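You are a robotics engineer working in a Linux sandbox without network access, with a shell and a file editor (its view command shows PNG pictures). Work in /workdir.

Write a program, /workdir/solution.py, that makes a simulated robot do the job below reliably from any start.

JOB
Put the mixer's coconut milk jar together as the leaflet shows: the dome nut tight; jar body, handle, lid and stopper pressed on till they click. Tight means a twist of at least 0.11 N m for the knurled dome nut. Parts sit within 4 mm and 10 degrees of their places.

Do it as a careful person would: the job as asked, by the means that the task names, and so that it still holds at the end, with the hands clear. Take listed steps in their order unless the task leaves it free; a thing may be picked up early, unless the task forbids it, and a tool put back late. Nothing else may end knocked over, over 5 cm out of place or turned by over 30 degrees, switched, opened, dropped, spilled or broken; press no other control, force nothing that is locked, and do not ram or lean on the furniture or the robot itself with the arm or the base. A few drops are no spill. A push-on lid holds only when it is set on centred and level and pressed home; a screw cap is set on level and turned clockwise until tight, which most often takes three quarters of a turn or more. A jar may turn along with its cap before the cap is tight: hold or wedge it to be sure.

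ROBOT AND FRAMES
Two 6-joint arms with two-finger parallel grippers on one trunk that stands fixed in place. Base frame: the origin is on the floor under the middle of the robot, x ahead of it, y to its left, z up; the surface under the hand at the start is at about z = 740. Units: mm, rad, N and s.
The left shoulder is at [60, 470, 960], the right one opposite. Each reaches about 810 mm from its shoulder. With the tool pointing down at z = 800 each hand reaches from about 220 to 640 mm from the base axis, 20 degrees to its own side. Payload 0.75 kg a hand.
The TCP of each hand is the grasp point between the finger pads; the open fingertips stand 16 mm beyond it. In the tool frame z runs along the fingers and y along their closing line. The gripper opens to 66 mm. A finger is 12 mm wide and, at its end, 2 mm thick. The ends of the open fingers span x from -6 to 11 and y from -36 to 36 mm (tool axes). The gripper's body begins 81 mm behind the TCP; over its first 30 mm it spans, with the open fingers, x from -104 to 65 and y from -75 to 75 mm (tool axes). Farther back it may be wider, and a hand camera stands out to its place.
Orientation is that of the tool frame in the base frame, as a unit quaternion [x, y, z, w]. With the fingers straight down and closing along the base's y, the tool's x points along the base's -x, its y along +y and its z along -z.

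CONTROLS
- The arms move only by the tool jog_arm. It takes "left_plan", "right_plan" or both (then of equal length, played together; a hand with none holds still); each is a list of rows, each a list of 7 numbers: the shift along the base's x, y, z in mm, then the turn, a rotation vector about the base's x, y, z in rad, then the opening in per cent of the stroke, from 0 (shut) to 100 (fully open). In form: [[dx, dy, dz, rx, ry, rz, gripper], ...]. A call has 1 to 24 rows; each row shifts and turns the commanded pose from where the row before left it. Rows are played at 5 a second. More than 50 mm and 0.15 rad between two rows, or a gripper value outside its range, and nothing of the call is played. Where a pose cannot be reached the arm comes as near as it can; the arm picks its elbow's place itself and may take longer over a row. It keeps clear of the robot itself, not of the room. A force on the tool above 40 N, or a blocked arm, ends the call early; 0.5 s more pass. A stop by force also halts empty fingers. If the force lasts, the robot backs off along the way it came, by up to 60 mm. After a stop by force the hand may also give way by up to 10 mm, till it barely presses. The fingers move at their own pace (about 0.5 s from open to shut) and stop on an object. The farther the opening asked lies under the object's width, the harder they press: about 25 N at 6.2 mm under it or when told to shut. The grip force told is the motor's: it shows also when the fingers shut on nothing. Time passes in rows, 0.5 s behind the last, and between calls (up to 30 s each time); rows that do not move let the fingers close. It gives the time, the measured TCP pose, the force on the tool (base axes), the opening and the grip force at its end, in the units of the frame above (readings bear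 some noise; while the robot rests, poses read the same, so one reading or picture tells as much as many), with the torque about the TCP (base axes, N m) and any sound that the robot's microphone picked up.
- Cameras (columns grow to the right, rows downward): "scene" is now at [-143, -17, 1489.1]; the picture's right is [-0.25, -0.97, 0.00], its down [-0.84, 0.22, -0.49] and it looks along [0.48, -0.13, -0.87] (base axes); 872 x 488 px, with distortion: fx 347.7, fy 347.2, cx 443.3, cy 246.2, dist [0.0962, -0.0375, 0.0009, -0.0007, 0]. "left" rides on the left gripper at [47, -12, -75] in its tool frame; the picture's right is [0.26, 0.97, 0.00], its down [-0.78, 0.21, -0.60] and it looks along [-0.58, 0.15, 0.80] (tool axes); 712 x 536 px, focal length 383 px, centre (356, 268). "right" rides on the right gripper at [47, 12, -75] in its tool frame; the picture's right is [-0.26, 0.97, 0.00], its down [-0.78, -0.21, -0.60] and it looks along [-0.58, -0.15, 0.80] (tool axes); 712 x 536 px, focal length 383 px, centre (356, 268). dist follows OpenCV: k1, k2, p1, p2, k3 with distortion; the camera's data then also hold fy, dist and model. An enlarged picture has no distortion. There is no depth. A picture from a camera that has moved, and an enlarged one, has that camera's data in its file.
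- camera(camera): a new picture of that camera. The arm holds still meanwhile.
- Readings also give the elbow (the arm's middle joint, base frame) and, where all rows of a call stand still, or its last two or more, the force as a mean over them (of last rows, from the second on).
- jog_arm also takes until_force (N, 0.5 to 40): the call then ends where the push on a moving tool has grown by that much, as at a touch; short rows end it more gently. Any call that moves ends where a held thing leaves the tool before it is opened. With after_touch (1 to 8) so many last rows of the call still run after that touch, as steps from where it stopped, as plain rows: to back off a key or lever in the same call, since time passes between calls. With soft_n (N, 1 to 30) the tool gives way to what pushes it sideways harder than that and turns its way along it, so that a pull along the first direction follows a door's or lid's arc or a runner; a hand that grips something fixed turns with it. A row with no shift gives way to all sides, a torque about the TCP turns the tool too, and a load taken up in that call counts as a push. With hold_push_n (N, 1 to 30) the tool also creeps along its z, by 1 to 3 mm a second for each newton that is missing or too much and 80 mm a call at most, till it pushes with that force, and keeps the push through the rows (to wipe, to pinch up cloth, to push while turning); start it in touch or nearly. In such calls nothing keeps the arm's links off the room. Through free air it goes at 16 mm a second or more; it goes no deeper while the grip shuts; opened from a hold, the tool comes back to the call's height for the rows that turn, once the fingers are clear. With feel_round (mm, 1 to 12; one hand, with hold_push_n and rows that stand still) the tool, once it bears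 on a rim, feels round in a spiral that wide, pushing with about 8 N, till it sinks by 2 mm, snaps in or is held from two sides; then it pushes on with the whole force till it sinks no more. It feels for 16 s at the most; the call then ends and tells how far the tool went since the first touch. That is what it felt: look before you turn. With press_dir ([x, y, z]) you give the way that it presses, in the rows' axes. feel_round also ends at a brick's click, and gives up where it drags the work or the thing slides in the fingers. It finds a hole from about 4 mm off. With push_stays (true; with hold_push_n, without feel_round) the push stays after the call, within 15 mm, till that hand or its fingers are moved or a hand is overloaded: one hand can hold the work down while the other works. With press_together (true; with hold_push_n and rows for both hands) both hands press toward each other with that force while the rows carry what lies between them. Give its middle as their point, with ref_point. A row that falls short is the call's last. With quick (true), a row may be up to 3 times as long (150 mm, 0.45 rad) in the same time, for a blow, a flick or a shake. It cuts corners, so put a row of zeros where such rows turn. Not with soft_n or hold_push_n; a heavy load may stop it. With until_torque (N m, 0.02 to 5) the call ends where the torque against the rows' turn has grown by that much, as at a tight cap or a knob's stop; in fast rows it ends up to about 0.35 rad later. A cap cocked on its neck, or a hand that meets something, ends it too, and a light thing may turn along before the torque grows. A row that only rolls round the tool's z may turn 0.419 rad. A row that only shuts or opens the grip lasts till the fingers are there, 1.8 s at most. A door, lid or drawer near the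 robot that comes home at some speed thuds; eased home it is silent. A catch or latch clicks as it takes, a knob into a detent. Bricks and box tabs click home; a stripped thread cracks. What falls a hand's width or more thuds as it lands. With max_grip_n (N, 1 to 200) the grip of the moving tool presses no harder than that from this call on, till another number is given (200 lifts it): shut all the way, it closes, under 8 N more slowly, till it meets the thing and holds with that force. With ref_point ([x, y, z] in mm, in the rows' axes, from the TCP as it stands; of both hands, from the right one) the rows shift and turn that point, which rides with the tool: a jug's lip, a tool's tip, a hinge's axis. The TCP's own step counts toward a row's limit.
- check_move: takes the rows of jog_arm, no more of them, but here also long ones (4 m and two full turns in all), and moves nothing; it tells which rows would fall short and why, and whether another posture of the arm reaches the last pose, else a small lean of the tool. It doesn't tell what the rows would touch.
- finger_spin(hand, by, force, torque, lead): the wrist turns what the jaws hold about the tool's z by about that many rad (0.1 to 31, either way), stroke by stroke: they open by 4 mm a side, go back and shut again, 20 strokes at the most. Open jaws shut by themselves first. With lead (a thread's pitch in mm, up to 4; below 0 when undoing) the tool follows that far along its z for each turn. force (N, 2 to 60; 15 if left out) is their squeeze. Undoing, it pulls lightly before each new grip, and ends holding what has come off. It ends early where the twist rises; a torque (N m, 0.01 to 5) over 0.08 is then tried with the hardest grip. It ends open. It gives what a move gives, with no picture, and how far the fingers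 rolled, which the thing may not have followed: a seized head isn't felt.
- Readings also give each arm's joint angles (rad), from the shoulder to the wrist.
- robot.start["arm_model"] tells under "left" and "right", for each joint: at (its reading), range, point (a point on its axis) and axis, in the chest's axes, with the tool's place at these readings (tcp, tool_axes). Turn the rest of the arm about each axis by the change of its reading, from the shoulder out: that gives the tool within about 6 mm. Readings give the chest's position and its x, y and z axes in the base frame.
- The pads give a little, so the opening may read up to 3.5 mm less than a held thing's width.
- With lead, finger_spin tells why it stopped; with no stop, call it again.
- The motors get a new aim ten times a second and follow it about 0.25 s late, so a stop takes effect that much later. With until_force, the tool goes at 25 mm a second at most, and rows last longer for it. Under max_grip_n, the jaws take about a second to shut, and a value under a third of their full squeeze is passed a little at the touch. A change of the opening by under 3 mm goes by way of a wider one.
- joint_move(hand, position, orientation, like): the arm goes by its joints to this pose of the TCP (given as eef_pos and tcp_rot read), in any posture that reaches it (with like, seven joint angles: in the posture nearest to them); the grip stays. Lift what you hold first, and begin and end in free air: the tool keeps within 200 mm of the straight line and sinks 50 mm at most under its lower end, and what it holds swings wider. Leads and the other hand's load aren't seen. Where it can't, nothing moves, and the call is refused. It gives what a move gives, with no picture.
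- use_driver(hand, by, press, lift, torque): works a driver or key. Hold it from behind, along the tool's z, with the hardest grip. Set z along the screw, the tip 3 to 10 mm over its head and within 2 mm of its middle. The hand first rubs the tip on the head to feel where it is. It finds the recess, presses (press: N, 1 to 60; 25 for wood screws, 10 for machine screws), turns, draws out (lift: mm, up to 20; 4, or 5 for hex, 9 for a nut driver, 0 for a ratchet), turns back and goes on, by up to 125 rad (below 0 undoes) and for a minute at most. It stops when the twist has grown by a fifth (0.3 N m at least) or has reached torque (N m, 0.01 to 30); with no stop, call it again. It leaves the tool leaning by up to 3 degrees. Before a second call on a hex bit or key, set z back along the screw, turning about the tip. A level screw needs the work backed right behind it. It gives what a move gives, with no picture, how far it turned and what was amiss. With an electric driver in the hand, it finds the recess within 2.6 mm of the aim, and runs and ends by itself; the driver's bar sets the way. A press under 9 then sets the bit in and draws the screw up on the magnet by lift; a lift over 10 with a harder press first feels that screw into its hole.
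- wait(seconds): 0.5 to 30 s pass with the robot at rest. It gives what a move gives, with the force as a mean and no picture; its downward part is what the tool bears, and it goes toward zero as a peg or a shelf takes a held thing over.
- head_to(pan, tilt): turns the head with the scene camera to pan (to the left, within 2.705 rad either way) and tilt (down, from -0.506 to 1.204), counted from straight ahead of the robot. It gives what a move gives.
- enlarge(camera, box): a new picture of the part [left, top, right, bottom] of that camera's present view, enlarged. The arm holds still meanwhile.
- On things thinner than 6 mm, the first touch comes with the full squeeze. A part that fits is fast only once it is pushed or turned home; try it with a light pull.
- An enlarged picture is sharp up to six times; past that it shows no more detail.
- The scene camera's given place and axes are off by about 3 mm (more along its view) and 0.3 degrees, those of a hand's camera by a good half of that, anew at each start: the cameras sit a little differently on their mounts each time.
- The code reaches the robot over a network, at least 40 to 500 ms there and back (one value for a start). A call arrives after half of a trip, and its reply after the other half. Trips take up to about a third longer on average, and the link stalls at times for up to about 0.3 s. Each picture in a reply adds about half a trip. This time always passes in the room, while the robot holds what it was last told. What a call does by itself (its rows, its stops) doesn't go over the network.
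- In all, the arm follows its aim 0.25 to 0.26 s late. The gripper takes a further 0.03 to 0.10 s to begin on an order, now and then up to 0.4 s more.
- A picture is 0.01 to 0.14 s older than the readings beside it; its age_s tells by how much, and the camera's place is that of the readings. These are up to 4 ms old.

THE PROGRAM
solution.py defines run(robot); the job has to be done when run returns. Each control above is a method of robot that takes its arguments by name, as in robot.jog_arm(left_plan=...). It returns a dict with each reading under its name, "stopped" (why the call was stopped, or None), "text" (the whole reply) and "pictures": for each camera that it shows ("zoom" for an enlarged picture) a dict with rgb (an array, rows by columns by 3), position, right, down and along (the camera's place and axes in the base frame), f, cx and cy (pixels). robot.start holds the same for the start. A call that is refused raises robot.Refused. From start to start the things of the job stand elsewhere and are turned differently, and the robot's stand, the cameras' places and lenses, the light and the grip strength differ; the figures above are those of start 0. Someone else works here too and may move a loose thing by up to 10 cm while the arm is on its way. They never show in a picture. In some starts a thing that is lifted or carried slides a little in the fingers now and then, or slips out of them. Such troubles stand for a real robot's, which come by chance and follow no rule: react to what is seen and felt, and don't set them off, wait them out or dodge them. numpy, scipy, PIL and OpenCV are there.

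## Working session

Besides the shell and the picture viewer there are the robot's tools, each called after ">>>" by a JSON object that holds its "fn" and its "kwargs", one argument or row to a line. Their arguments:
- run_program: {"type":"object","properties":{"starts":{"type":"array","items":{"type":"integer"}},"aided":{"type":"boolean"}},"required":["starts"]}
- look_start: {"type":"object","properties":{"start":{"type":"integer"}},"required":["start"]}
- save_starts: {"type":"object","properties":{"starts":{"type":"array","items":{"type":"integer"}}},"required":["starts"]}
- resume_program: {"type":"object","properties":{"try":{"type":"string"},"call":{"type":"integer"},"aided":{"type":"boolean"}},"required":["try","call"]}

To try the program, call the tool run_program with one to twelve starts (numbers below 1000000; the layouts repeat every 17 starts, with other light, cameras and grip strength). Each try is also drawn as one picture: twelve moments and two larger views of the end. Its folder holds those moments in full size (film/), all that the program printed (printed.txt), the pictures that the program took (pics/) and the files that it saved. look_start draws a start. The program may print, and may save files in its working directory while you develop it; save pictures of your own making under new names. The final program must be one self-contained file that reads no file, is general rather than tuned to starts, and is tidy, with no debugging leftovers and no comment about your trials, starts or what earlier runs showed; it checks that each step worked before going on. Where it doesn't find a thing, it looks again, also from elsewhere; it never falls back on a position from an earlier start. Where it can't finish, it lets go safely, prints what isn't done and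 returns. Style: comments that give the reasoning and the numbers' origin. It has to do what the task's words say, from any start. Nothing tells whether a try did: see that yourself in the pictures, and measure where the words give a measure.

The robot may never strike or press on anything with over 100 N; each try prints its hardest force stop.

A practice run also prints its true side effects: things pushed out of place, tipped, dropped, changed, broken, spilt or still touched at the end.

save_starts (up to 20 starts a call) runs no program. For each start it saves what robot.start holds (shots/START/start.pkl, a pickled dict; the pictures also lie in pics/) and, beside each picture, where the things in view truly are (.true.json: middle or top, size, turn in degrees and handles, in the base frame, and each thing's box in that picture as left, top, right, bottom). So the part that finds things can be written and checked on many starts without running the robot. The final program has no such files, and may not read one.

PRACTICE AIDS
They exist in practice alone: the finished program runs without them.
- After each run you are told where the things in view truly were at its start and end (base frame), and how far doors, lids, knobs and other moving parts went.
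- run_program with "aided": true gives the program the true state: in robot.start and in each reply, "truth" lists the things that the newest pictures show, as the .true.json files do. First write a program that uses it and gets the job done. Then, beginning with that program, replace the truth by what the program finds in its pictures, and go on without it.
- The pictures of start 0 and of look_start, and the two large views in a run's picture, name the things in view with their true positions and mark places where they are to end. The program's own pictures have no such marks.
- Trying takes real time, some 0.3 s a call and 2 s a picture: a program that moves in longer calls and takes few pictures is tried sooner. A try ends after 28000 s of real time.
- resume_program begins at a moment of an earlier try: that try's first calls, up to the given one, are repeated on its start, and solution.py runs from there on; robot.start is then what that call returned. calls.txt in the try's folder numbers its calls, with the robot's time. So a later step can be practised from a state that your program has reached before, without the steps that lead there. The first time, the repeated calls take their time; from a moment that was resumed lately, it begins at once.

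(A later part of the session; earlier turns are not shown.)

```bash
cd /workdir/dev; cat s45_scene.py; cat x2.py efull.py mk.sh sec.sh
```

```text
# ---------------------------------------------------------------------------
# The scene: what lies where. A thing is searched for in two stages: its
# surface is laid over the picture's colours at many poses, and the best few of
# those are fitted to the edges, which decide.
# ---------------------------------------------------------------------------
class Colours:
    """For each material and pixel of a picture: how much the pixel speaks for (+1) or against (-1) it."""

    def __init__(self, picture, wide=None):
        """wide is the whole view of the same camera, where picture is a close-up."""
        self.picture, self.shrink = picture, max(1, round(picture.f / 700))
        features = cv2.resize(picture.features, None, fx=1 / self.shrink, fy=1 / self.shrink, interpolation=cv2.INTER_AREA)
        # The table's green sets the white balance; nothing else is short of both red and blue.
        samples = cv2.GaussianBlur((wide or picture).features, (0, 0), 1.5)[::3, ::3].reshape(-1, 3)
        samples = samples[(samples[:, 1] < -0.07) & (samples[:, 2] < 0.02) & (samples[:, 1] + samples[:, 2] < -0.22)]
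        features = cv2.GaussianBlur(features, (0, 0), 0.8) - (np.median(samples, axis=0) if len(samples) > 100 else [1.9, -0.2, -0.13])
        self.like = np.array([np.exp(-0.5 * np.sum(((features - c) / s) ** 2, axis=2), dtype=np.float32)
                              for c, s in zip(COLOURS, COLOUR_SPREADS)])
        green = cv2.morphologyEx((self.like[GREEN] > 0.3).astype(np.uint8), cv2.MORPH_OPEN, np.ones((7, 7)))
        self.table = np.full_like(green, wide is not None)
        if green.any():
            cv2.fillConvexPoly(self.table, cv2.convexHull(cv2.findNonZero(green)), 1)
        self.board, self.explained = np.zeros_like(green), np.zeros_like(green)

    def pixels(self, points):
        """Row and column of each point, and whether it falls in the picture."""
        pixels = np.round((self.picture.pixel_of(points) + 0.5) / self.shrink - 0.5).astype(np.int32)
        kept = np.clip(pixels, 0, np.array(self.table.shape[::-1]) - 1)
        return kept[..., 1], kept[..., 0], np.all(kept == pixels, axis=-1)

    def explain(self, thing):
        """A thing has been found: its pixels are no evidence for another."""
        for solid in thing.solids:
            points = apply(thing.world(), solid.surface(4 if solid.radius < 100 else 8)[0])
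            points = points[apply(inv(self.picture.camera.pose), points)[:, 2] > 30]
            pixels = (self.picture.pixel_of(points) / self.shrink).astype(np.int32)
            if thing.name in ("gasket", "foot"):
                # Something may lie inside these.
                cv2.polylines(self.explained, list(pixels[:, None].repeat(2, axis=1)), False, 1, 3)
            elif len(pixels):
                cv2.fillConvexPoly(self.board if solid.material == WOOD else self.explained, cv2.convexHull(pixels), 1)

    def weigh(self):
        ground = np.where(self.board > 0, self.like[WOOD], self.like[GREEN])
        gains = (self.like - ground - 0.03) / (self.like + ground + 0.03)
        # Steel may mirror the ground, and other things lie on the boards.
        gains[STEEL] = np.maximum(gains[STEEL], np.where(ground < 0.05, 0.3, -0.15) - self.like[[BLUE, RED]].sum(axis=0))
        gains[WOOD] = np.maximum(gains[WOOD], 0.3 - 3 * ground).clip(-1)
        self.gains = np.where((self.explained > 0) | (self.table == 0), -0.05, gains).astype(np.float32)
        self.clutter = (self.like[[GREEN, WOOD]].max(axis=0) < 0.05) & (self.explained == 0)


# Large and plain things come first: what they explain cannot mislead the search for the others.
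SEARCH_ORDER = ("leaflet", "large board", "small board", "foot", "lid", "gasket", "sleeve", "body", "handle", *PEGS, "stopper", "nut")
# The front and the top of the robot's own deck, as check_move tells them, and 25 mm for the error of the arms' readings.
DECK_X, DECK_Z = 168.0 + 25, 862.0 + 25


class Scene:
    def __init__(self):
        self.parts = {name: Part(name) for name in SHAPES}
        self.boards = [self.parts["large board"], self.parts["small board"]]
        # The x of the table's near edge.
        self.edge = None

    def __getitem__(self, name):
        return self.parts[name]

    def known(self):
        return [part for part in self.parts.values() if all(carrier.pose is not None for carrier in part.carriers())]

    def group(self, part):
        """A part and those that have been put on it."""
        return [part] + [other for other in self.parts.values() if other.rides_with is part]

    def ground(self, points, margin=0.0):
        """The height of the table, of the deck or of a board (grown by margin) under each point."""
        level = np.where(points[..., 0] < DECK_X, DECK_Z, TABLE_Z)
        for board in self.boards:
            if board.pose is not None:
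                local = np.abs(apply(inv(board.pose), points)[..., :2])
                level[np.all(local < board.points[:, :2].max(axis=0) + margin, axis=-1)] = TABLE_Z + BOARD_TOP
        return level

    def rest(self, part, eye):
        """One view tells a thing's distance poorly: slide it along the line of sight till it touches the ground."""
        sight = unit(part.centre() - eye)
        slides = np.arange(-40, 40, 0.25)
        cloud = part.cloud()
        low = cloud[cloud[:, 2] < cloud[:, 2].min() + BOARD_TOP + 1]
        slid = low[::len(low) // 300 + 1] + slides[:, None, None] * sight
        gap = (slid[..., 2] - self.ground(slid, -2)).min(axis=1)
        part.pose = shifted(part.pose, sight * slides[np.argmax(gap < 0.1) if gap.min() < 0.1 else -1])

    def proposals(self, part, colours, up):
        """The poses, best first, at which a thing resting this way up covers pixels of its own colours."""
        picture, eye, gains = colours.picture, colours.picture.camera.pose[:3, 3], colours.gains
        group = self.group(part)
        frames = [np.eye(4)] + [rider.pose for rider in group[1:]]
        points = np.vstack([apply(T, p.points) for T, p in zip(frames, group)])
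        normals = np.vstack([p.normals @ T[:3, :3].T for T, p in zip(frames, group)])
        materials = np.concatenate([p.materials for p in group])
        areas = np.linalg.norm(normals, axis=1)
        picks = np.random.default_rng(0).choice(len(points), 360, p=areas / areas.sum())
        stride = float(np.clip(part.radius / 9, 3, 16))
        spots = np.stack(np.meshgrid(np.arange(180, 800, stride), np.arange(-800, 560, stride), TABLE_Z), axis=-1).reshape(-1, 3)
        spots[:, 2] = TABLE_Z if part.name in FURNITURE else self.ground(spots)
        # Only spots near some pixels of the thing's main colour are worth trying.
        signs = cv2.morphologyEx((gains[np.bincount(materials, areas).argmax()] > 0.4).astype(np.uint8), cv2.MORPH_OPEN, np.ones((3, 3)))
        off_sign = np.minimum(cv2.distanceTransform(1 - signs, cv2.DIST_L2, 3), 1e4) * colours.shrink / picture.f
        R = turn_between(up, EZ)
        spots[:, 2] += R[2] @ part.middle - (points @ R[2]).min()
        rows, columns, inside = colours.pixels(spots)
        spots = spots[(inside | (part.name == "leaflet")) & (
            off_sign[rows, columns] * np.linalg.norm(spots - eye, axis=1) < part.radius * (0.9 if part.name == "gasket" else 0.4))]
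        period, found = max(p.period for p in group) if abs(up[2]) == 1 else 2 * np.pi, []
        # A thing must also end where it should: there is ground all round it, or in front of the leaflet.
        sideways, circle = unit(np.cross(spots - eye, EZ)), turns(EZ, np.arange(24) * 15 * DEG)[:, :, 0]
        halo = 1.2 * part.radius * (circle[:, :1] * sideways[:, None] + circle[:, 1:2] * unit(np.cross(spots - eye, sideways))[:, None])
        apron = np.array([(x, y, 0) for x in np.linspace(-200, 200, 12) for y in (-12, -30)]) - part.middle
        yaws = np.arange(0, max(period, 1e-3) * (len(spots) > 0), (6 if part.name in FURNITURE else 15) * DEG)
        # The leaflet leans away from its reader.
        for yaw in yaws[np.sin(yaws) < 0] if part.name == "leaflet" else yaws:
            R = rot(EZ * yaw) @ turn_between(up, EZ)
            facing = unit(eye - spots) @ (unit(normals[picks]) @ R.T).T
            seen = np.flatnonzero(facing.max(axis=0) > 0.1)
            weights = np.maximum(facing[:, seen[:160]], 0) * len(seen) / len(seen[:160]) / len(picks)
            rows, columns, inside = colours.pixels(spots[:, None] + (points[picks[seen[:160]]] - part.middle) @ R.T)
            merits = np.sum(weights * inside * gains[materials[picks[seen[:160]]], rows, columns], axis=1)
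            if part not in self.boards:
                rows, columns, _ = colours.pixels(spots[:, None] + (apron @ R.T if part.name == "leaflet" else halo))
                merits *= (1 - 0.9 * colours.clutter[rows, columns].mean(axis=1)) ** 2
            for _ in range(4):
                best = merits.argmax()
                found.append((merits[best], pose(spots[best] - R @ part.middle, R)))
                merits[np.linalg.norm(spots - spots[best], axis=1) < 0.5 * part.radius] = -1
        chosen = []
        for merit, T in sorted(found, key=lambda pair: -pair[0]):
            if merit > 0 and len(chosen) < 6 and not any(self._alike(part, T, other) for _, other in chosen):
                chosen.append((merit, T))
        return chosen

    @staticmethod
    def _alike(part, A, B):
        turn = norm(step_between(A, B)[3:]) if part.period else angle_between(A[:3, 2], B[:3, 2])
        return norm(apply(A, part.middle) - apply(B, part.middle)) < 0.5 * part.radius and turn < 35 * DEG

    @staticmethod
    def turned(part, candidates, Rs):
        """The candidates, each turned about the part's middle in all these ways."""
        return [(merit, pose(apply(T, part.middle)) @ pose(R=R @ T[:3, :3]) @ pose(-part.middle)) for merit, T in candidates for R in Rs]

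    def refine(self, part, picture, others, within, resting=True):
        """Fit a thing that is within so many mm of its pose; tells the share of its edges that agree."""
        eye, group = picture.camera.pose[:3, 3], self.group(part)
        scale, reach = picture.f / norm(part.centre() - eye), min(within / 1.5, 14)
        level = part.name in FURNITURE or not resting
        shift, _ = best_shift(picture, group, others, within * scale)
        part.pose = shifted(part.pose, picture.point_at(picture.pixel_of(part.centre()) + shift, part.centre()[2]) - part.centre())
        for widths in ((0.7 * reach, 0.5 * reach), (0.4 * reach, 0.25 * reach, 2 / scale)):
            sight = unit(part.centre() - eye)
            prior = spread((reach, reach, 0.01 if level else reach), (0.01, 0.01, 10) if level else (7, 7, 20))
            if not level:
                prior[:3, :3] -= (reach ** 2 - 2.0 ** 2) * np.outer(sight, sight)
            shares, _ = fit([picture], group, others, {part: (part.pose, prior)}, np.maximum(np.array(widths) * scale, 2.5))
            if not level:
                self.rest(part, eye)
        return overall(shares)

    def find_turn(self, part, pictures, hands, proof=-np.inf):
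        """Lugs and socket are small beside the round rest: try all turns, judged by their edges alone.

        Tells whether it turned the part, which it does only for a merit of more than proof edge points.
        """
        start, results = part.pose, []
        marked = [member for member in self.group(part) if member.period]
        marks, rounds = ([Thing(member.name, [solid for solid in member.solids if isinstance(solid, kind)], np.eye(4), member)
                          for member in marked] for kind in (Hull, Lathe))
        hiding = rounds + list(hands) + [other for other in self.known() if other not in marked]
        period = max(member.period for member in marked)
        for yaw in np.arange(0, period, 3 * DEG):
            part.pose = start @ pose(R=rot(EZ * yaw))
            shares = agreement([Edges(picture, marks, hiding, 4.0) for picture in pictures], marks, 2.0)
            merit = sum((share - 0.4) * count for share, count in shares.values())
            # The present turn gets a lead of three edge points.
            results.append((merit if yaw else max(merit + 3, proof), -abs(wrap(yaw, period)), yaw))
        part.pose = start @ pose(R=rot(EZ * wrap(max(results)[2], period)))
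        return max(results)[2] != 0

    def search(self, part, colours, second=None, hands=()):
        """Find a thing anywhere in a picture; a second one from elsewhere helps to judge. Its pose is None if it is not there."""
        colours.weigh()
        picture, believed, part.pose = colours.picture, part.pose, None
        others, (upright, *lying) = self.known() + list(hands), [self.proposals(part, colours, up) for up in part.ups]
        candidates = upright + [candidate for found in lying for candidate in found[:3]]
        top = max([merit for merit, _ in candidates], default=1)
        candidates = upright[:1] + [(merit, T) for merit, T in candidates[len(upright[:1]):] if merit > 0.4 * top]
        # The colours hardly tell which way round a board lies, or a steel part on its side.
        if part in self.boards:
            candidates += [(merit, T @ pose(R=rot(EZ * np.pi))) for merit, T in upright[:2]]
        if part.name in ("sleeve", "body") or part.name == "nut" and second is not None:
            candidates += self.turned(part, lying[0][:1], turns(EZ, np.arange(1, 8 if part.name == "sleeve" else 16) * 22.5 * DEG))
        # With its foot half on a board, a tall thing leans by up to 15 degrees.
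        if part.name in ("sleeve", "body"):
            standing = upright[:1] + ([] if believed is None else [(top, pose(believed[:3, 3], rot(EZ * yaw_of(believed))))])
            candidates += self.turned(part, standing, [rot(heading(way * DEG) * 12 * DEG) for way in range(0, 360, 72)])
        camera, results = (second or picture).camera, []
        eye = camera.pose
        for merit, part.pose in candidates + [(top, believed)] * (believed is not None):
            if part.pose is not believed or second is None:
                # The body's wall mirrors the ground, which leads its colour proposals astray.
                share = self.refine(part, picture, others, max(part.radius * (0.5 if part.name == "body" else 0.25), 6))
            if second is not None:
                # The two cameras may disagree by some millimetres on where they are.
                priors = {part: (part.pose, spread(5, 7)), second.camera: (eye, spread(2, 0.01))}
                share = overall(fit([picture, second], self.group(part), others, priors, (30, 20, 14, 9, 6, 4, 3))[0])
            if not any(norm(part.centre() - spot) < 10 for spot in part.refuted):
                # From afar, some parts look much the same upside down; upright is likelier.
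                hunch = 0.3 * merit / top + 0.15 * (part.pose[2, 2] > 0.8)
                results.append((share + hunch * (1 if second is None else 0.1), share, part.pose, camera.pose))
            camera.pose = eye
        _, share, T, eye = max(results, key=lambda result: result[0], default=(0, 0, None, None))
        part.pose = None
        # From close by, even the nut shows over a quarter of its edges.
        if share > max(part.least_share, 0.26 * (second is not None)):
            part.pose, camera.pose = T, eye
            self.settle(part, picture.camera.pose[:3, 3], 7 if second is None else 2.5)
            if part.name in ("foot", "body"):
                self.find_turn(part, [picture] + [second] * (second is not None), hands)
        return results

    def settle(self, part, eye, doubt=7.0):
        """Set how sure a pose is: to doubt degrees, and as many mm in depth. A thing that lies nearly flat on level ground lies quite flat."""
        part.spread, sight = spread(3, doubt), unit(part.centre() - eye)
        part.spread[:3, :3] += doubt ** 2 * np.outer(sight, sight)
        up = max(part.ups, key=lambda direction: part.pose[2, :3] @ direction)
        cloud = part.cloud()
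        low = cloud[cloud[:, 2] < cloud[:, 2].min() + 9]
        ground = np.r_[self.ground(low, 6), self.ground(low, -6)]
        if part.name in FURNITURE:
            part.spread = spread((3, 3, 0.1), (0.05, 0.05, 2))
        elif np.abs(up).max() == 1 and part.pose[2, :3] @ up > np.cos(6 * DEG) and np.ptp(ground) == 0 and low[:, 2].min() < ground[0] + 12:
            R = turn_between(part.pose[:3, :3] @ up, EZ) @ part.pose[:3, :3]
            part.pose = pose(part.centre() - R @ part.middle, R)
            part.pose[2, 3] += ground[0] - part.cloud()[:, 2].min()
            part.spread = spread((3, 3, 0.2), (0.2, 0.2, 6))

    def is_pegged(self, part):
        board = self["small board"]
        return (part.name in PEGS and part.pose is not None and board.pose is not None
                and norm(apply(board.pose, [*PEGS[part.name], PEG_SHOULDER]) - part.pose[:3, 3]) < 8 and part.pose[2, 2] > 0.95)

    def on_peg(self, part, picture):
        """Is one of the small parts on its peg? Its pose is set accordingly."""
        board = self["small board"]
        if board.pose is not None:
            part.pose = board.pose @ pose([*PEGS[part.name], PEG_SHOULDER])
            part.spread = spread((2, 2, 0.2), (0.5, 0.5, 6))
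            # The peg itself must not pass for the part, so the colour has to fit, too.
            if self.refine(part, picture, self.known(), 3.0, resting=False) > part.least_share:
                return True
        part.pose = None
        return False

    def survey(self, picture):
        """Check all loose things against a picture of the table, and search for those that are not where they were."""
        colours, line = Colours(picture), np.array([(x, 0, TABLE_Z) for x in range(230, 400, 2)])
        # The table's front face is green, too, and makes it seem 12 mm nearer.
        self.edge = line[colours.table[colours.pixels(line)[:2]].argmax(), 0] + 12
        loose = [self[name] for name in SEARCH_ORDER if self[name].rides_with is None]
        for part in loose:
            if part.pose is not None:
                if self.refine(part, picture, self.known(), 10.0, resting=False) > part.least_share + 0.1:
                    for member in self.group(part):
                        colours.explain(member)
                else:
                    part.pose = None
        for part in (part for part in loose if part.pose is None):
            if part.name not in PEGS or not self.on_peg(part, picture):
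                self.search(part, colours)
            for member in self.group(part) if part.pose is not None else []:
                colours.explain(member)


# ---- logging hooks
NSHOT=[0]; LOGF=open('log.txt','w')
def lg(*a): print(*a,file=LOGF,flush=True)
def tr(*names):
    t=RB.last.get('truth'); t=t['things'] if isinstance(t,dict) else t
    return ' TRUE '+' | '.join('%s %s y%s t%s'%(x['name'][-6:],[int(v) for v in x['centre']],x['yaw'],x['tilt']) for x in t if any(n in x['name'] for n in names) and 'board' not in x['name'] and 'leaflet' not in x['name']) if t else ''
def shot(pics,H,things=None):
    NSHOT[0]+=1; allt=H.scene.known()+H.hands(); show=H.scene.known()+[f for a in H.arms for f in a.fingers]
    ims=[draw(p,show,allt,spacing=7) for p in pics]; cv2.imwrite('look%03d.jpg'%NSHOT[0],np.hstack([cv2.resize(i,None,fx=480/len(i),fy=480/len(i))[:479] for i in ims]),[1,80])
def hook(cls,name):
    def deco(f):
        orig=getattr(cls,name); setattr(cls,name,lambda *a,**k:f(orig,*a,**k))
    return deco
D=lambda s:'%.1fmm %.1fd'%(norm(s[:3]),norm(s[3:])/DEG)
def where(p): return 'NONE' if p.pose is None else '%s y%.0f t%.0f'%(p.centre().round(),yaw_of(p.world())/DEG,angle_between(p.world()[:3,2],EZ)/DEG)
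CUR=[None]
@hook(Handler,'look')
def _(o,H,arm,close=None,seek=None,**k):
    before=arm.tool; rel={p:p.pose for p in H.scene.known()}
    sh=o(H,arm,close,seek,**k); shot(H.pictures,H); st=CUR[0]
    W=[p for p in sh if p in (close,seek) or (st and p.name in (st.name,st.on)) or (not st and p.name=='foot')]
    off=H.offset(st).round(1) if st and H.scene[st.name].pose is not None and norm(H.offset(st)[:2])<30 else None
    lg('  L%d #%d'%(NSHOT[0],RB.count()),arm.name[0],D(step_between(before,arm.tool)),'|',' | '.join('%s %.2f/%d %s'%(p.name[:6],*sh[p],D(step_between(rel[p],p.pose))) for p in W),'' if off is None else 'off %s rot %s'%(off,(step_between(H.seat(st),H.scene[st.name].world())[3:]/DEG).round(1)),tr(st.name,st.on) if off is not None else '')
    return sh
@hook(Handler,'survey')
def _(o,H):
    m=H.link.mosaic; P=[]
    def mm(*a): P.append(m(*a)); return P[-1]
    H.link.mosaic=mm; o(H); del H.link.mosaic; NSHOT[0]+=1; cv2.imwrite('look%03d.jpg'%NSHOT[0],draw(P[0],H.scene.known(),H.scene.known()))
    lg('SURVEY L%d #%d'%(NSHOT[0],RB.count()),'; '.join('%s %s'%(n[:6],where(p)) for n,p in H.scene.parts.items() if p.rides_with is None))
@hook(Scene,'search')
def _(o,sc,part,colours,second=None,hands=()):
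    b=where(part); t=time.time(); r=o(sc,part,colours,second,hands)
    if hands:
        shot([colours.picture]+[second]*(second is not None),HH[0])
        lg(' INSPECT L%d #%d %.0fs'%(NSHOT[0],RB.count(),time.time()-t),part.name,b,'->',where(part),['%.2f t%.0f'%(s,angle_between(T[:3,2],EZ)/DEG) for _,s,T,_ in sorted(r,key=lambda r:-r[0])[:4]],tr(part.name))
    return r
@hook(Planner,'plan')
def _(o,P,*a,**k):
    t=time.time(); m,c=o(P,*a,**k); L=lambda T,i: round(angle_between((T@P.grips.poses[i])[:3,2],-EZ)/DEG)
    lg(' PLAN %s %.1fs cost %.1f'%(P.part.name,time.time()-t,c),' '.join('(%s %d %d>%d %s%s)'%(x.arm.name[0],x.index,L(x.start,x.index),L(x.goal,x.index),x.goal[:2,3].round(),' AIR' if x.in_air else '' if x.final else x.goal[2,:3].round(1)) for x in m)); return m,c
@hook(Handler,'take')
def _(o,H,m):
    o(H,m); lg(' TOOK w%.1f'%m.arm.width,'q',m.arm.q,'inhand',(step_between(inv(m.grip),inv(m.arm.tool)@m.part.world())*[1,1,1,57.3,57.3,57.3]).round(1),where(m.part),tr(m.part.name))
@hook(Link,'call')
def _(o,L,control,**k):
    r=o(L,control,**k)
    for l in r['text'].split('\n'):
        if 'heard' in l: lg('  #%d'%RB.count(),l[:100],[a.force for a in L.arms if a.hold])
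    if r['stopped']: lg('  #%d STOP'%RB.count(),r['stopped'])
    return r
@hook(Arm,'press')
def _(o,a,w,s,f): o(a,w,s,f); lg('  press',f,a.force,a.tool[:3,3].round(1),'w %.1f'%a.width,tr(CUR[0].name,CUR[0].on))
@hook(Arm,'roll')
def _(o,a,*to,**k): t=o(a,*to,**k); lg('  roll',k,'twist %.3f'%t,'z %.1f w %.1f'%(a.tool[2,3],a.width),a.force); return t
@hook(Job,'misfit')
def _(o,H,a,s): m=o(H,a,s); lg(' MISFIT %.1f'%m); return m
@hook(Job,'insert')
def _(o,H,arm,step): lg(' INSERT q',arm.q); checkpoint('in_'+step.name[:4],(H.link,H)); o(H,arm,step)
@hook(Job,'fit_part')
def _(o,H,step):
    CUR[0]=step; lg('=====',step.name,'#%d'%RB.count(),'t%.0f'%RB.clock)
    if step.name not in SEEN_CP: SEEN_CP.add(step.name); checkpoint(step.name[:4],(H.link,H))
    try: o(H,step)
    except Setback as e: lg('SETBACK #%d'%RB.count(),e,'@',[f.name for f in traceback.extract_tb(e.__traceback__) if f.name not in('_','<lambda>')]); raise
    lg(' DONE',tr(step.name,step.on)); print(step.name[:4],end=' ')
SEEN_CP=set(); HH=[None]
def steps_from(H,name,only=None):
    HH[0]=H; k=[s.name[:4] for s in STEPS].index(name[:4])
    for step in STEPS[k:][:only]: H.attempt(H.fit_part,step)
    H.withdraw()
@hook(Job,'work')
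def _(o,H):
    HH[0]=H
    try: o(H)
    finally:
        import resource; lg('END t%.0f calls %d cpu %.0f mem %d catches %s'%(RB.clock,RB.count(),time.process_time(),resource.getrusage(0).ru_maxrss/1024,H.link.catches))
@hook(Job,'site_foot')
def _(o,H):
    try: o(H)
    except Setback as e: lg('SETBACK #%d'%RB.count(),e,'@',[f.name for f in traceback.extract_tb(e.__traceback__) if f.name not in('_','<lambda>')]); raise
NSET=[0]; MAXSET=[5]
@hook(Handler,'recover')
def _(o,H):
    NSET[0]+=1
    if NSET[0]>MAXSET[0]: raise RuntimeError('dev abort')
    lg('RECOVER #%d'%RB.count()); o(H)
@hook(Scene,'find_turn')
def _(o,sc,part,*a):
    b=part.world(); r=o(sc,part,*a)
    if r: lg('  TURN',part.name,'%.0f'%(wrap(yaw_of(part.world())-yaw_of(b))/DEG))
    return r
@hook(Handler,'sight_hand')
def _(o,H,arm,*a):
    r=o(H,arm,*a)
    if r: lg('  SIGHT',D(step_between(r[0],arm.camera.pose)))
    return r
@hook(Handler,'reconsider')
def _(o,H,part,*a):
    b=part.pose; r=o(H,part,*a)
    if r and len(a[0])>1: lg('  RECONSIDER',part.name,D(step_between(b,part.pose)))
    return r
import fcntl,ctypes
_libc=ctypes.CDLL('libc.so.6'); _libc.mallopt(-3,1<<20); _libc.mallopt(-1,4<<20)
@hook(Handler,'survey')
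def _(o,H):
    for a in H.arms: H.park(a)
    with open('/tmp/survey%d.lock'%(os.getpid()%3),'w') as f:
        fcntl.flock(f,fcntl.LOCK_EX); o(H)
    _libc.malloc_trim(0)
def main(rb): job_run(rb)
#!/bin/bash
cd /workdir/dev; cat s[0-9][0-9]_*.py harness.py "$@" > ../solution.py; python3 -m py_compile ../solution.py
#!/bin/bash
# sec.sh RUN from to  [grep filter]
awk "/===== $2/{p=1} /===== $3/{p=0} p" /workdir/runs/$1/log.txt | sed 's/TRUE//; s/  */ /g; s/\[ /[/g' | cut -c1-${W:-200}
```

```bash
cd /workdir; W=230 dev/sec.sh 050_start53 gasket sleeve | head -70; for s in 51 52 54 55 56 63 64 65 66 67 78; do echo == $s; W=200 dev/sec.sh 050_start$s gasket sleeve | grep -E "TOOK|PLAN|MISFIT|DONE|heard|STOP|SETB"; done
```

```text
===== gasket #384 t601
[cp gask call 384]
 L91 #386 r 0.4mm 0.1d | gasket 0.98/161 3.4mm 0.4d 
 INSPECT L92 #389 2s gasket [537. -414. 756.] y0 t0 -> [537. -414. 756.] y0 t0 ['0.92 t0', '0.92 t0'] gasket [536, -416, 756] y146.0 t0
 PLAN gasket 6.0s cost 9.9 (r 159 0>0 [307. -84.])
 L93 #392 r 0.2mm 0.0d | gasket 0.89/430 0.5mm 1.3d 
 L94 #394 r 0.1mm 0.1d | gasket 0.92/191 0.3mm 0.5d 
 L95 #397 r 0.2mm 0.0d | gasket 0.92/207 0.4mm 0.4d 
 L96 #401 r 0.1mm 0.0d | gasket 0.91/339 1.6mm 1.3d 
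 TOOK w6.1 q [0.21 0.68 1.45 -0.04 1.04 -0.02] inhand [1. 0.3 0.3 0.2 -0.5 1.2] [536. -413. 782.] y-8 t0 gasket [534, -417, 782] y144.0 t0
 #402 STOP stopped in row 13 (right hand): the held thing left the tool; the commanded pose is now the measured one
SETBACK #403 the right arm was stopped: stopped in row 13 (right hand): the held thing left the tool; the commanded pose is now the measured one @ ['fit_part', 'put_on', 'fetch', 'carry', 'travel', 'follow', 'play']
RECOVER #403
SURVEY L97 #410 foot [307. -84. 779.] y27 t0; gasket [426. -281. 756.] y0 t0; sleeve [497. 348. 797.] y11 t12; body [556. 112. 803.] y117 t1; handle [488. -0. 753.] y-22 t57; lid [360. 209. 767.] y0 t0; stoppe [624. -99. 756.] y-0
===== gasket #410 t645
 L98 #412 r 1.1mm 0.1d | foot 0.98/71 0.8mm 0.4d | gasket 0.98/161 0.4mm 0.0d 
 INSPECT L99 #415 2s gasket [427. -281. 756.] y0 t0 -> [427. -281. 756.] y0 t0 ['0.96 t0', '0.96 t0'] gasket [426, -283, 756] y89.0 t0
 PLAN gasket 5.8s cost 9.9 (r 269 0>0 [306. -83.])
 L100 #418 r 0.1mm 0.1d | gasket 0.90/436 0.7mm 0.0d 
 L101 #420 r 0.3mm 0.1d | gasket 0.98/196 0.3mm 0.0d 
 L102 #424 r 0.4mm 0.1d | gasket 0.94/205 0.2mm 0.0d 
 L103 #432 r 0.3mm 0.1d | gasket 0.90/333 1.0mm 0.3d 
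 TOOK w5.8 q [0.59 0.49 1.79 -0.03 0.87 0.05] inhand [0.2 0.2 -0.5 0.3 0.2 0.4] [427. -280. 785.] y-65 t0 gasket [426, -282, 786] y88.0 t0
 #433 STOP stopped in row 7 (right hand): the held thing left the tool; the commanded pose is now the measured one
SETBACK #434 the right arm was stopped: stopped in row 7 (right hand): the held thing left the tool; the commanded pose is now the measured one @ ['fit_part', 'put_on', 'fetch', 'carry', 'travel', 'follow', 'play']
RECOVER #434
SURVEY L104 #441 foot [307. -84. 779.] y27 t0; gasket [419. -262. 760.] y-0 t4; sleeve [497. 349. 797.] y11 t12; body [555. 112. 803.] y116 t1; handle [487. 0. 754.] y-19 t59; lid [360. 210. 767.] y0 t0; stoppe [624. -99. 756.] y-
===== gasket #441 t684
 L105 #443 r 0.7mm 0.2d | foot 0.97/71 0.7mm 0.2d | gasket 0.98/164 3.8mm 5.6d 
 INSPECT L106 #446 2s gasket [419. -261. 763.] y-0 t10 -> [420. -261. 764.] y3 t10 ['0.94 t10', '0.93 t10'] gasket [419, -263, 764] y90.0 t10
 PLAN gasket 13.0s cost 10.0 (r 445 10>0 [306. -83.])
 L107 #449 r 0.6mm 0.1d | foot 1.00/8 0.8mm 0.0d | gasket 0.93/432 0.8mm 0.9d 
 L108 #451 r 0.2mm 0.0d | foot 1.00/10 0.2mm 0.0d | gasket 0.95/195 0.3mm 0.1d 
 L109 #453 r 0.1mm 0.0d | gasket 0.92/207 0.6mm 0.3d 
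 L110 #459 r 0.1mm 0.0d | foot 0.99/11 0.1mm 0.8d | gasket 0.90/340 0.8mm 0.7d 
 TOOK w6.4 q [0.58 0.59 1.6 0.09 1.12 0.02] inhand [1. 0.2 -1.6 0.3 -0.3 0.7] [420. -261. 791.] y172 t10 gasket [419, -263, 791] y90.0 t10
 INSERT q [0.93 0.55 1.54 -0.05 1.06 2.71]
[cp in_gask call 461]
 L111 #463 r 0.4mm 0.2d | foot 0.64/375 0.1mm 0.5d | gasket 0.80/340 0.1mm 0.5d off [-2. 0.8 48.2] rot [0.6 -0.5 0. ] r foot [307, -85, 779] y117.0 t0 | gasket [304, -85, 822] y-40.0 t1
 L112 #466 r 0.1mm 0.1d | foot 0.74/250 0.2mm 0.0d | gasket 0.85/329 0.1mm 0.3d off [0.1 0.8 24.2] rot [0.5 -0.2 0. ] r foot [307, -85, 779] y117.0 t0 | gasket [306, -85, 798] y-40.0 t0
 L113 #472 r 0.2mm 0.1d | foot 0.76/256 0.1mm 0.1d | gasket 0.82/329 0.1mm 0.2d off [1.1 1.5 24.1] rot [0.6 -0.6 0. ] r foot [307, -85, 779] y117.0 t0 | gasket [307, -84, 798] y-41.0 t0
 L114 #475 r 0.1mm 0.0d | foot 0.72/228 0.2mm 0.0d | gasket 0.84/327 0.0mm 0.0d off [0. -0. 24.3] rot [0.2 -0.3 -0. ] r foot [307, -85, 779] y117.0 t0 | gasket [306, -86, 798] y-41.0 t1
 L115 #478 r 0.1mm 0.0d | foot 0.71/253 0.2mm 0.1d | gasket 0.90/315 0.3mm 0.5d off [-0.2 -0. 13.1] rot [-0.5 -0. 0. ] r foot [307, -85, 779] y117.0 t0 | gasket [306, -85, 787] y-41.0 t1
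 L116 #485 r 1.0mm 0.2d | foot 0.77/631 1.4mm 0.6d | gasket 0.91/520 8.8mm 10.6d off [2.6 -0.5 8.4] rot [-2.2 -10.4 -0.5] r foot [306, -87, 779] y117.0 t0 | gasket [308, -87, 783] y-40.0 t11
 MISFIT 8.8
SETBACK #485 the gasket is not in its seat @ ['fit_part']
RECOVER #485
SURVEY L117 #492 foot [306. -85. 779.] y27 t0; sleeve [497. 349. 797.] y11 t12; body [555. 111. 804.] y115 t1; handle [487. 0. 754.] y-20 t58; lid [360. 210. 767.] y0 t0; stoppe [624. -99. 756.] y-0 t0; small [412. -334. 753.] y-8
===== gasket #492 t744
 L118 #494 r 0.3mm 0.1d | foot 0.92/152 0.2mm 0.1d | gasket 0.95/115 0.3mm 0.2d off [2.4 -0.5 8.5] rot [-2.1 -10.3 -0.5] r foot [306, -87, 779] y117.0 t0 | gasket [308, -87, 783] y-40.0 t11
 INSPECT L119 #497 45s foot [306. -85. 779.] y27 t0 -> [306. -85. 779.] y27 t0 ['0.90 t0', '0.90 t0', '0.63 t0', '0.58 t0'] r foot [306, -87, 779] y117.0 t0
 L120 #500 r 1.5mm 0.3d | foot 0.85/624 1.0mm 0.0d | gasket 0.91/508 8.9mm 10.2d off [2.6 -0.5 8.5] rot [-2.2 -10.5 -0.5] r foot [306, -87, 779] y117.0 t0 | gasket [308, -87, 783] y-40.0 t11
 MISFIT 8.9
SETBACK #500 no hand has a way to bring the gasket to its place @ ['fit_part', 'put_on', 'fetch', 'plan']
RECOVER #500
SURVEY L121 #507 foot [306. -86. 779.] y27 t0; gasket [308. -86. 782.] y43 t11; sleeve [497. 348. 797.] y11 t12; body [555. 111. 804.] y116 t1; handle [486. -1. 755.] y-22 t59; lid [359. 209. 767.] y0 t0; stoppe [624. -100. 756.] 
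===== gasket #507 t780
 L122 #509 r 1.2mm 0.1d | foot 0.92/155 0.3mm 0.1d | gasket 0.95/116 0.2mm 0.2d off [2.3 -0.5 8.6] rot [-2.1 -10.3 -0.5] r foot [306, -87, 779] y117.0 t0 | gasket [308, -87, 783] y-40.0 t11
 INSPECT L123 #512 42s foot [306. -86. 779.] y28 t0 -> [306. -86. 779.] y27 t0 ['0.86 t0', '0.86 t0', '0.82 t0', '0.65 t0'] r foot [306, -87, 779] y117.0 t0
 L124 #515 r 1.1mm 0.3d | foot 0.84/629 1.7mm 0.0d | gasket 0.92/506 8.8mm 10.3d off [2.6 -0.4 8.5] rot [-2.2 -10.5 -0.5] r foot [306, -87, 779] y117.0 t0 | gasket [308, -87, 783] y-40.0 t11
 MISFIT 8.8
SETBACK #515 no hand has a way to bring the gasket to its place @ ['fit_part', 'put_on', 'fetch', 'plan']
RECOVER #515
SURVEY L125 #522 foot [305. -87. 779.] y27 t0; gasket [307. -88. 782.] y44 t11; sleeve [497. 347. 797.] y12 t12; body [555. 110. 803.] y116 t1; handle [486. -2. 754.] y-23 t59; lid [359. 208. 767.] y0 t0; stoppe [624. -101. 756.] 
===== gasket #522 t816
 L126 #524 r 2.0mm 0.1d | foot 0.91/153 0.5mm 0.2d | gasket 0.96/114 0.3mm 0.2d off [2.2 -0.6 8.6] rot [-2. -10.4 -0.5] r foot [306, -87, 779] y117.0 t0 | gasket [308, -87, 783] y-40.0 t11
 INSPECT L127 #527 45s foot [306. -87. 779.] y28 t0 -> [305. -88. 779.] y27 t0 ['0.87 t0', '0.81 t0', '0.71 t0', '0.65 t0'] r foot [306, -87, 779] y117.0 t0
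 L128 #530 r 0.7mm 0.3d | foot 0.86/640 1.1mm 0.0d | gasket 0.92/504 8.9mm 10.2d off [2.5 -0.4 8.5] rot [-2.1 -10.5 -0.5] r foot [306, -87, 779] y117.0 t0 | gasket [308, -87, 783] y-40.0 t11
 MISFIT 8.9
SETBACK #530 no hand has a way to bring the gasket to its place @ ['fit_part', 'put_on', 'fetch', 'plan']
== 51
 PLAN gasket 7.6s cost 9.4 (r 181 0>0 [337. -146.])
 TOOK w6.7 q [0.33 0.6 1.6 -0.03 0.95 -0.02] inhand [-0.4 -0.6 -1. -0. 0.2 0.3] [508. -374. 785.] y-12 t0 gasket [507, -368, 785] y-107.0 t0
 MISFIT 1.6
 DONE r foot [340, -132, 779] y10.0 t0 | gasket [340, -131, 774] y-160.0 t0
== 52
 PLAN gasket 3.7s cost 9.9 (r 137 0>0 [369. -27.])
 TOOK w6.9 q [0.96 0.51 1.68 0. 0.97 0.18] inhand [-0.2 0.3 -1.3 -0.3 -0.2 0.1] [338. -141. 805.] y41 t0 gasket [336, -141, 805] y78.0 t0
 MISFIT 1.4
 DONE r foot [369, -31, 779] y-13.0 t0 | gasket [368, -32, 774] y-67.0 t0
== 54
 PLAN gasket 4.8s cost 12.1 (r 94 6>10 [373. -148.])
 TOOK w5.9 q [0.01 1.06 0.71 -0.03 1.51 -2.37] inhand [0.4 0.2 -3. 0.9 0.3 -0.2] [650. -439. 781.] y170 t14 gasket [645, -439, 782] y24.0 t13
 MISFIT 4.7
SETBACK #407 the gasket is not in its seat @ ['fit_part']
 MISFIT 0.8
 MISFIT 0.8
 DONE r foot [375, -147, 779] y-172.0 t0 | gasket [376, -147, 774] y163.0 t0
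== 55
 PLAN gasket 4.0s cost 10.5 (r 116 3>10 [388. -73.])
 TOOK w6.7 q [-0.06 0.89 1.05 0.01 1.26 -2.18] inhand [0.8 0.1 -0.2 1.3 -0.3 0.2] [635. -486. 776.] y137 t11 gasket [634, -478, 778] y12.0 t10
 MISFIT 1.2
 DONE r foot [385, -73, 779] y18.0 t0 | gasket [384, -74, 774] y54.0 t0
== 56
 PLAN gasket 8.8s cost 9.7 (r 247 0>0 [324. -54.])
 TOOK w6.1 q [0.33 0.68 1.46 0.03 1. 0.09] inhand [-0.9 0.2 -1.5 0. -0.1 -0. ] [527. -347. 783.] y-60 t0 gasket [529, -346, 784] y-50.0 t0
 MISFIT 0.8
 DONE r foot [328, -48, 779] y18.0 t0 | gasket [327, -49, 774] y-91.0 t0
== 63
 PLAN gasket 10.7s cost 10.1 (r 511 9>0 [323. -86.])
 TOOK w6.8 q [-0.22 0.56 1.69 0.26 0.93 -0. ] inhand [0.1 0.1 -0.5 1.7 -1.1 0.9] [479. -565. 774.] y85 t9 gasket [479, -559, 777] y-90.0 t8
 MISFIT 0.6
 DONE r foot [323, -87, 779] y120.0 t0 | gasket [323, -87, 774] y-171.0 t0
== 64
 PLAN gasket 9.8s cost 9.9 (r 137 0>0 [373. -154.])
 TOOK w6.7 q [0.47 0.49 1.81 0.01 0.8 0.07] inhand [0.7 0.1 0.4 -0.1 0.1 -1. ] [452. -321. 782.] y23 t0 gasket [451, -319, 783] y-53.0 t0
 MISFIT 0.4
 DONE r foot [378, -150, 779] y147.0 t0 | gasket [379, -150, 774] y-154.0 t0
== 65
 PLAN gasket 4.2s cost 9.9 (r 511 13>0 [404. -146.])
 TOOK w5.8 q [-0.17 0.58 1.63 0.24 1.01 -0.12] inhand [0.5 0.2 -1.2 0.4 -0.3 1.1] [490. -541. 780.] y90 t13 gasket [488, -543, 780] y-40.0 t13
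 MISFIT 0.8
 DONE r foot [409, -143, 779] y-167.0 t0 | gasket [409, -143, 774] y-56.0 t0
== 66
 PLAN gasket 10.3s cost 10.1 (r 5 10>0 [492. -166.])
 TOOK w6.9 q [-0.06 0.78 1.25 0.22 1.11 -0.1 ] inhand [-0.3 0. -0. 0.7 -0.2 -0.3] [581. -506. 780.] y87 t10 gasket [580, -499, 782] y-127.0 t10
 MISFIT 0.5
 DONE r foot [489, -160, 779] y2.0 t0 | gasket [489, -159, 774] y118.0 t0
== 67
 PLAN gasket 14.7s cost 10.1 (r 335 8>0 [444. -124.])
SETBACK #362 the gasket is not where it was @ ['fit_part', 'put_on', 'fetch', 'take', 'expect']
 PLAN gasket 8.4s cost 10.0 (r 181 0>0 [444. -125.])
 TOOK w6.8 q [0.61 0.58 1.7 -0.05 0.89 -0.56] inhand [0.9 0.2 -2.6 -0.3 -0.3 1.6] [469. -247. 771.] y35 t1 gasket [461, -246, 772] y-97.0 t0
 MISFIT 3.5
 DONE r foot [433, -130, 779] y147.0 t0 | gasket [434, -131, 774] y16.0 t0
== 78
 PLAN gasket 12.7s cost 10.7 (r 444 6>10 [359. -197.])
 TOOK w6.4 q [0.17 0.95 0.9 0.01 1.36 -0.78] inhand [1. 0.1 -0.3 0.9 -0.4 0.7] [630. -401. 782.] y-155 t12 gasket [633, -400, 783] y103.0 t13
 MISFIT 0.4
 DONE r foot [365, -196, 779] y163.0 t0 | gasket [365, -196, 774] y-31.0 t0
```

```bash
cd /workdir; cat dev/rp.py dev/harness.py; for s in 51 52 54 55 56 63 64 65 66 67 78; do echo == $s; W=260 dev/sec.sh 050_start$s gasket sleeve | grep -B2 -m1 MISFIT | head -2 | sed 's/.*off/off/'; done
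```

```text
# offline replay: exec this, then H=resume('042_start19','nut'); H.fit_part(...) etc. Output goes to /tmp/rp
import glob,os,sys,shutil
RP=os.environ.get('RP','/tmp/rp'); shutil.rmtree(RP,ignore_errors=True); os.makedirs(RP); os.chdir(RP)
exec(''.join(open(f).read() for f in sorted(glob.glob('/workdir/dev/s[0-9][0-9]_*.py'))+['/workdir/dev/harness.py','/workdir/dev/x2.py']))
class Ended(Exception): pass
class Replay:
    class Refused(Exception): pass
    def __init__(s,run):
        d='/workdir/runs/%s/'%run; s.L=pickle.load(open(d+'log.pkl','rb')); P=[p for p in sorted(glob.glob(d+'pics/*.png'),key=lambda p:int(os.path.basename(p).split('_')[0])) if '/000_' not in p]
        I=[i for i,(n,k,r) in enumerate(s.L) if i and r['pictures']]; s.pic=dict(zip(I[::-1],P[::-1])); s.i=0; s.d=d
        s.start=s.L[0][2]
        for c,p in s.start['pictures'].items():
            if os.path.exists(d+'pics/000_%s.png'%c): p['rgb']=cv2.imread(d+'pics/000_%s.png'%c)[:,:,::-1].copy()
    def __getattr__(s,n):
        def f(**k):
            # moves may differ in number; pictures must come in order
            j=s.i+1
            if n in('camera','enlarge'):
                while j<len(s.L) and s.L[j][0] not in('camera','enlarge'):
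                    j+=1
                    for a in HH[0].arms: a.take_readings(s.L[j-1][2])
                if j>=len(s.L) or s.L[j][0]!=n or s.L[j][1]['camera']!=k['camera']: raise Ended('%d: %s %s'%(j,n,k))
            elif j>=len(s.L): raise Ended('end')
            elif s.L[j][0]!=n: return dict(s.L[s.i][2],heard=None)
            s.i=j; r=dict(s.L[j][2])
            if j in s.pic: r['pictures']={c:dict(p,rgb=cv2.imread(s.pic[j])[:,:,::-1].copy()) for c,p in r['pictures'].items()}
            return r
        return f
def resume(run,name,base=0):
    global RB
    R=Replay(run); RB=Log(R); RB.count=lambda: R.i+base
    n,state=_U(open(R.d+'cp_%s.pkl'%name,'rb')).load(); R.i=n-base; RB.last=R.L[R.i][2]; H=HH[0]=state[1]
    for p in H.scene.parts.values():
        fresh=Part(p.name)
        for k,v in vars(fresh).items():
            if k not in('pose','rides_with','spread'): setattr(p,k,v)
    for a in H.arms:
        if not hasattr(a,'forearm'): a.forearm=Arm(H.link,a.name).forearm; a.update()
    for o,f in ((H.scene,Scene()),):
        for k,v in vars(f).items(): vars(o).setdefault(k,v)
    return H
def checkpoint(*a): pass
def show(): LOGF.flush(); print(''.join(l[:230].rstrip()+'\n' for l in open(RP+'/log.txt')))
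def load(run,name):
    global RB
    RB=type('X',(),dict(count=lambda s:0,last={},clock=0))()
    n,state=_U(open('/workdir/runs/%s/cp_%s.pkl'%(run,name),'rb')).load(); HH[0]=state[1]; return state[1]

# ======================= development harness =======================
import pickle, time, os, traceback, sys, json, glob
np.set_printoptions(precision=2,suppress=True,linewidth=200)
exec(open('/workdir/dev/dbg.py').read())
class Log:
    def __init__(s,robot,base=0):
        s.r=robot; s.start=robot.start; s.Refused=robot.Refused; s.log=[('start',{},s.strip(robot.start))]; s.base=base; s.last=robot.start; s.clock=0
    def strip(s,d):
        d=dict(d); d['pictures']={c:{k:v for k,v in p.items() if k!='rgb'} for c,p in d.get('pictures',{}).items()}; return d
    def __getattr__(s,n):
        def f(**k):
            r=getattr(s.r,n)(**k); s.log.append((n,k,s.strip(r))); s.last=r; s.clock=r.get('clock',s.clock)
            return r
        return f
    def count(s): return s.base+len(s.log)-1
    def save(s): pickle.dump(s.log,open('log.pkl','wb'))
def ori(yaw=0,lean=0,side=0):
    return rot(EZ*yaw*DEG)@rot(-EY*lean*DEG)@rot(EX*side*DEG)@np.diag([-1.,1,-1])
class _P(pickle.Pickler):
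    def persistent_id(s,o):
        if isinstance(o,Log): return 'robot'
        if isinstance(o,Picture): return 'none'
        if isinstance(o,type) and globals().get(o.__name__) is o: return 'class:'+o.__name__
        if isinstance(o,Step): return 'step:%d'%STEPS.index(o)
        if isinstance(o,(Lathe,Hull)): return _solid_ids.get(id(o))
class _U(pickle.Unpickler):
    def persistent_load(s,i):
        if i=='robot': return RB
        if i=='none': return None
        if i.startswith('step:'): return STEPS[int(i[5:])]
        if i.startswith('class:'): return globals()[i[6:]]
        _,n,k=i.split(':'); return (SHAPES[n] if n in SHAPES else FINGERS[int(n)])[int(k)]
_solid_ids={id(o):'solid:%s:%d'%(n,k) for D in (SHAPES,FINGERS) for n,l in D.items() for k,o in enumerate(l)}
def checkpoint(name,state):
    _P(open("cp_%s.pkl"%name,"wb")).dump((RB.count(),state)); lg('[cp %s call %d]'%(name,RB.count()))
def restore(run_,name):
    n,state=_U(open('/workdir/runs/%s/cp_%s.pkl'%(run_,name),'rb')).load(); RB.base=n
    for a in state[0].arms:
        if not hasattr(a,'forearm'): a.forearm=Arm(state[0],a.name).forearm
        a.take_readings(RB.start)
    if not hasattr(state[0],'catches'): state[0].catches=[1]*getattr(state[0],'snaps',0)
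    return state
job_run=run
def run(robot):
    global RB
    RB=Log(robot)
    try: main(RB)
    except Exception as e: lg(traceback.format_exc()); print('EXC',repr(e)[:200])
    finally: RB.save()
== 51
off [-0. -0.5 13.2] rot [-0.3 -0.4 0. ] r foot [335, -139, 779] y11.0 t0 | gasket [335, -140, 787] y-160.0 t0
off [0.8 0.6 -0.9] rot [-0.7 -0.3 -0. ] r foot [340, -132, 779] y10.0 t0 | gasket [340, -131, 774] y-160.0 t0
== 52
off [-1.6 -1.2 13.6] rot [-1.2 2. -0. ] r foot [368, -28, 779] y-13.0 t0 | gasket [366, -28, 788] y-67.0 t3
off [-0.8 -1.1 -0.2] rot [0.2 -0.3 -0. ] r foot [369, -31, 779] y-13.0 t0 | gasket [368, -32, 774] y-67.0 t0
== 54
off [-0.4 1. 13.8] rot [0.2 0.1 -0. ] r foot [369, -145, 779] y-171.0 t0 | gasket [369, -144, 787] y162.0 t1
off [0.1 0.4 4.7] rot [0.2 6.3 0.2] r foot [375, -147, 779] y-172.0 t0 | gasket [376, -147, 774] y163.0 t0
== 55
off [-0. 0.5 13.3] rot [0. 0. -0.] r foot [385, -70, 779] y16.0 t0 | gasket [385, -69, 787] y54.0 t1
off [-0.7 -1. 0.2] rot [-0.9 -0.3 -0. ] r foot [385, -73, 779] y18.0 t0 | gasket [384, -74, 774] y54.0 t0
== 56
off [-0.8 -0.5 12.5] rot [0.1 0.1 0. ] r foot [326, -52, 779] y19.0 t0 | gasket [326, -53, 786] y-91.0 t0
off [-0.8 -0.3 0.1] rot [0. -0.1 -0. ] r foot [328, -48, 779] y18.0 t0 | gasket [327, -49, 774] y-91.0 t0
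== 63
off [0.2 -1. 12.4] rot [-0.1 -0.2 -0. ] r foot [323, -87, 779] y120.0 t0 | gasket [322, -88, 786] y-171.0 t1
off [-0. -0.6 0. ] rot [0.3 -0.1 0. ] r foot [323, -87, 779] y120.0 t0 | gasket [323, -87, 774] y-171.0 t0
== 64
off [0.7 1.1 13.5] rot [0.2 -0.6 -0. ] r foot [372, -152, 779] y147.0 t0 | gasket [372, -152, 787] y-153.0 t0
off [0.3 -0.2 -0. ] rot [-0.2 -0.2 0. ] r foot [378, -150, 779] y147.0 t0 | gasket [379, -150, 774] y-154.0 t0
== 65
off [0.5 -0.5 13.8] rot [-0.1 -0.1 0. ] r foot [406, -147, 779] y-167.0 t0 | gasket [405, -148, 787] y-58.0 t1
off [0.6 0.5 -0.1] rot [-0.1 -0.1 0. ] r foot [409, -143, 779] y-167.0 t0 | gasket [409, -143, 774] y-56.0 t0
== 66
off [1. 0.3 13.4] rot [-0.4 -0.1 -0. ] r foot [489, -160, 779] y2.0 t0 | gasket [489, -159, 787] y118.0 t0
off [0.1 0.4 -0.1] rot [-0.1 0.1 0. ] r foot [489, -160, 779] y2.0 t0 | gasket [489, -159, 774] y118.0 t0
== 67
off [0.1 0.7 14.3] rot [-0. -0. 0.] r foot [435, -124, 779] y146.0 t0 | gasket [435, -123, 788] y13.0 t0
off [-0. 0.2 3.5] rot [4.3 0.1 -0.1] r foot [433, -130, 779] y147.0 t0 | gasket [434, -131, 774] y16.0 t0
== 78
off [0.2 -0.3 12.3] rot [0.3 -0.3 -0. ] r foot [361, -197, 779] y163.0 t0 | gasket [361, -197, 787] y-31.0 t1
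off [-0.4 -0. -0. ] rot [-0. 0.2 -0. ] r foot [365, -196, 779] y163.0 t0 | gasket [365, -196, 774] y-31.0 t0
```

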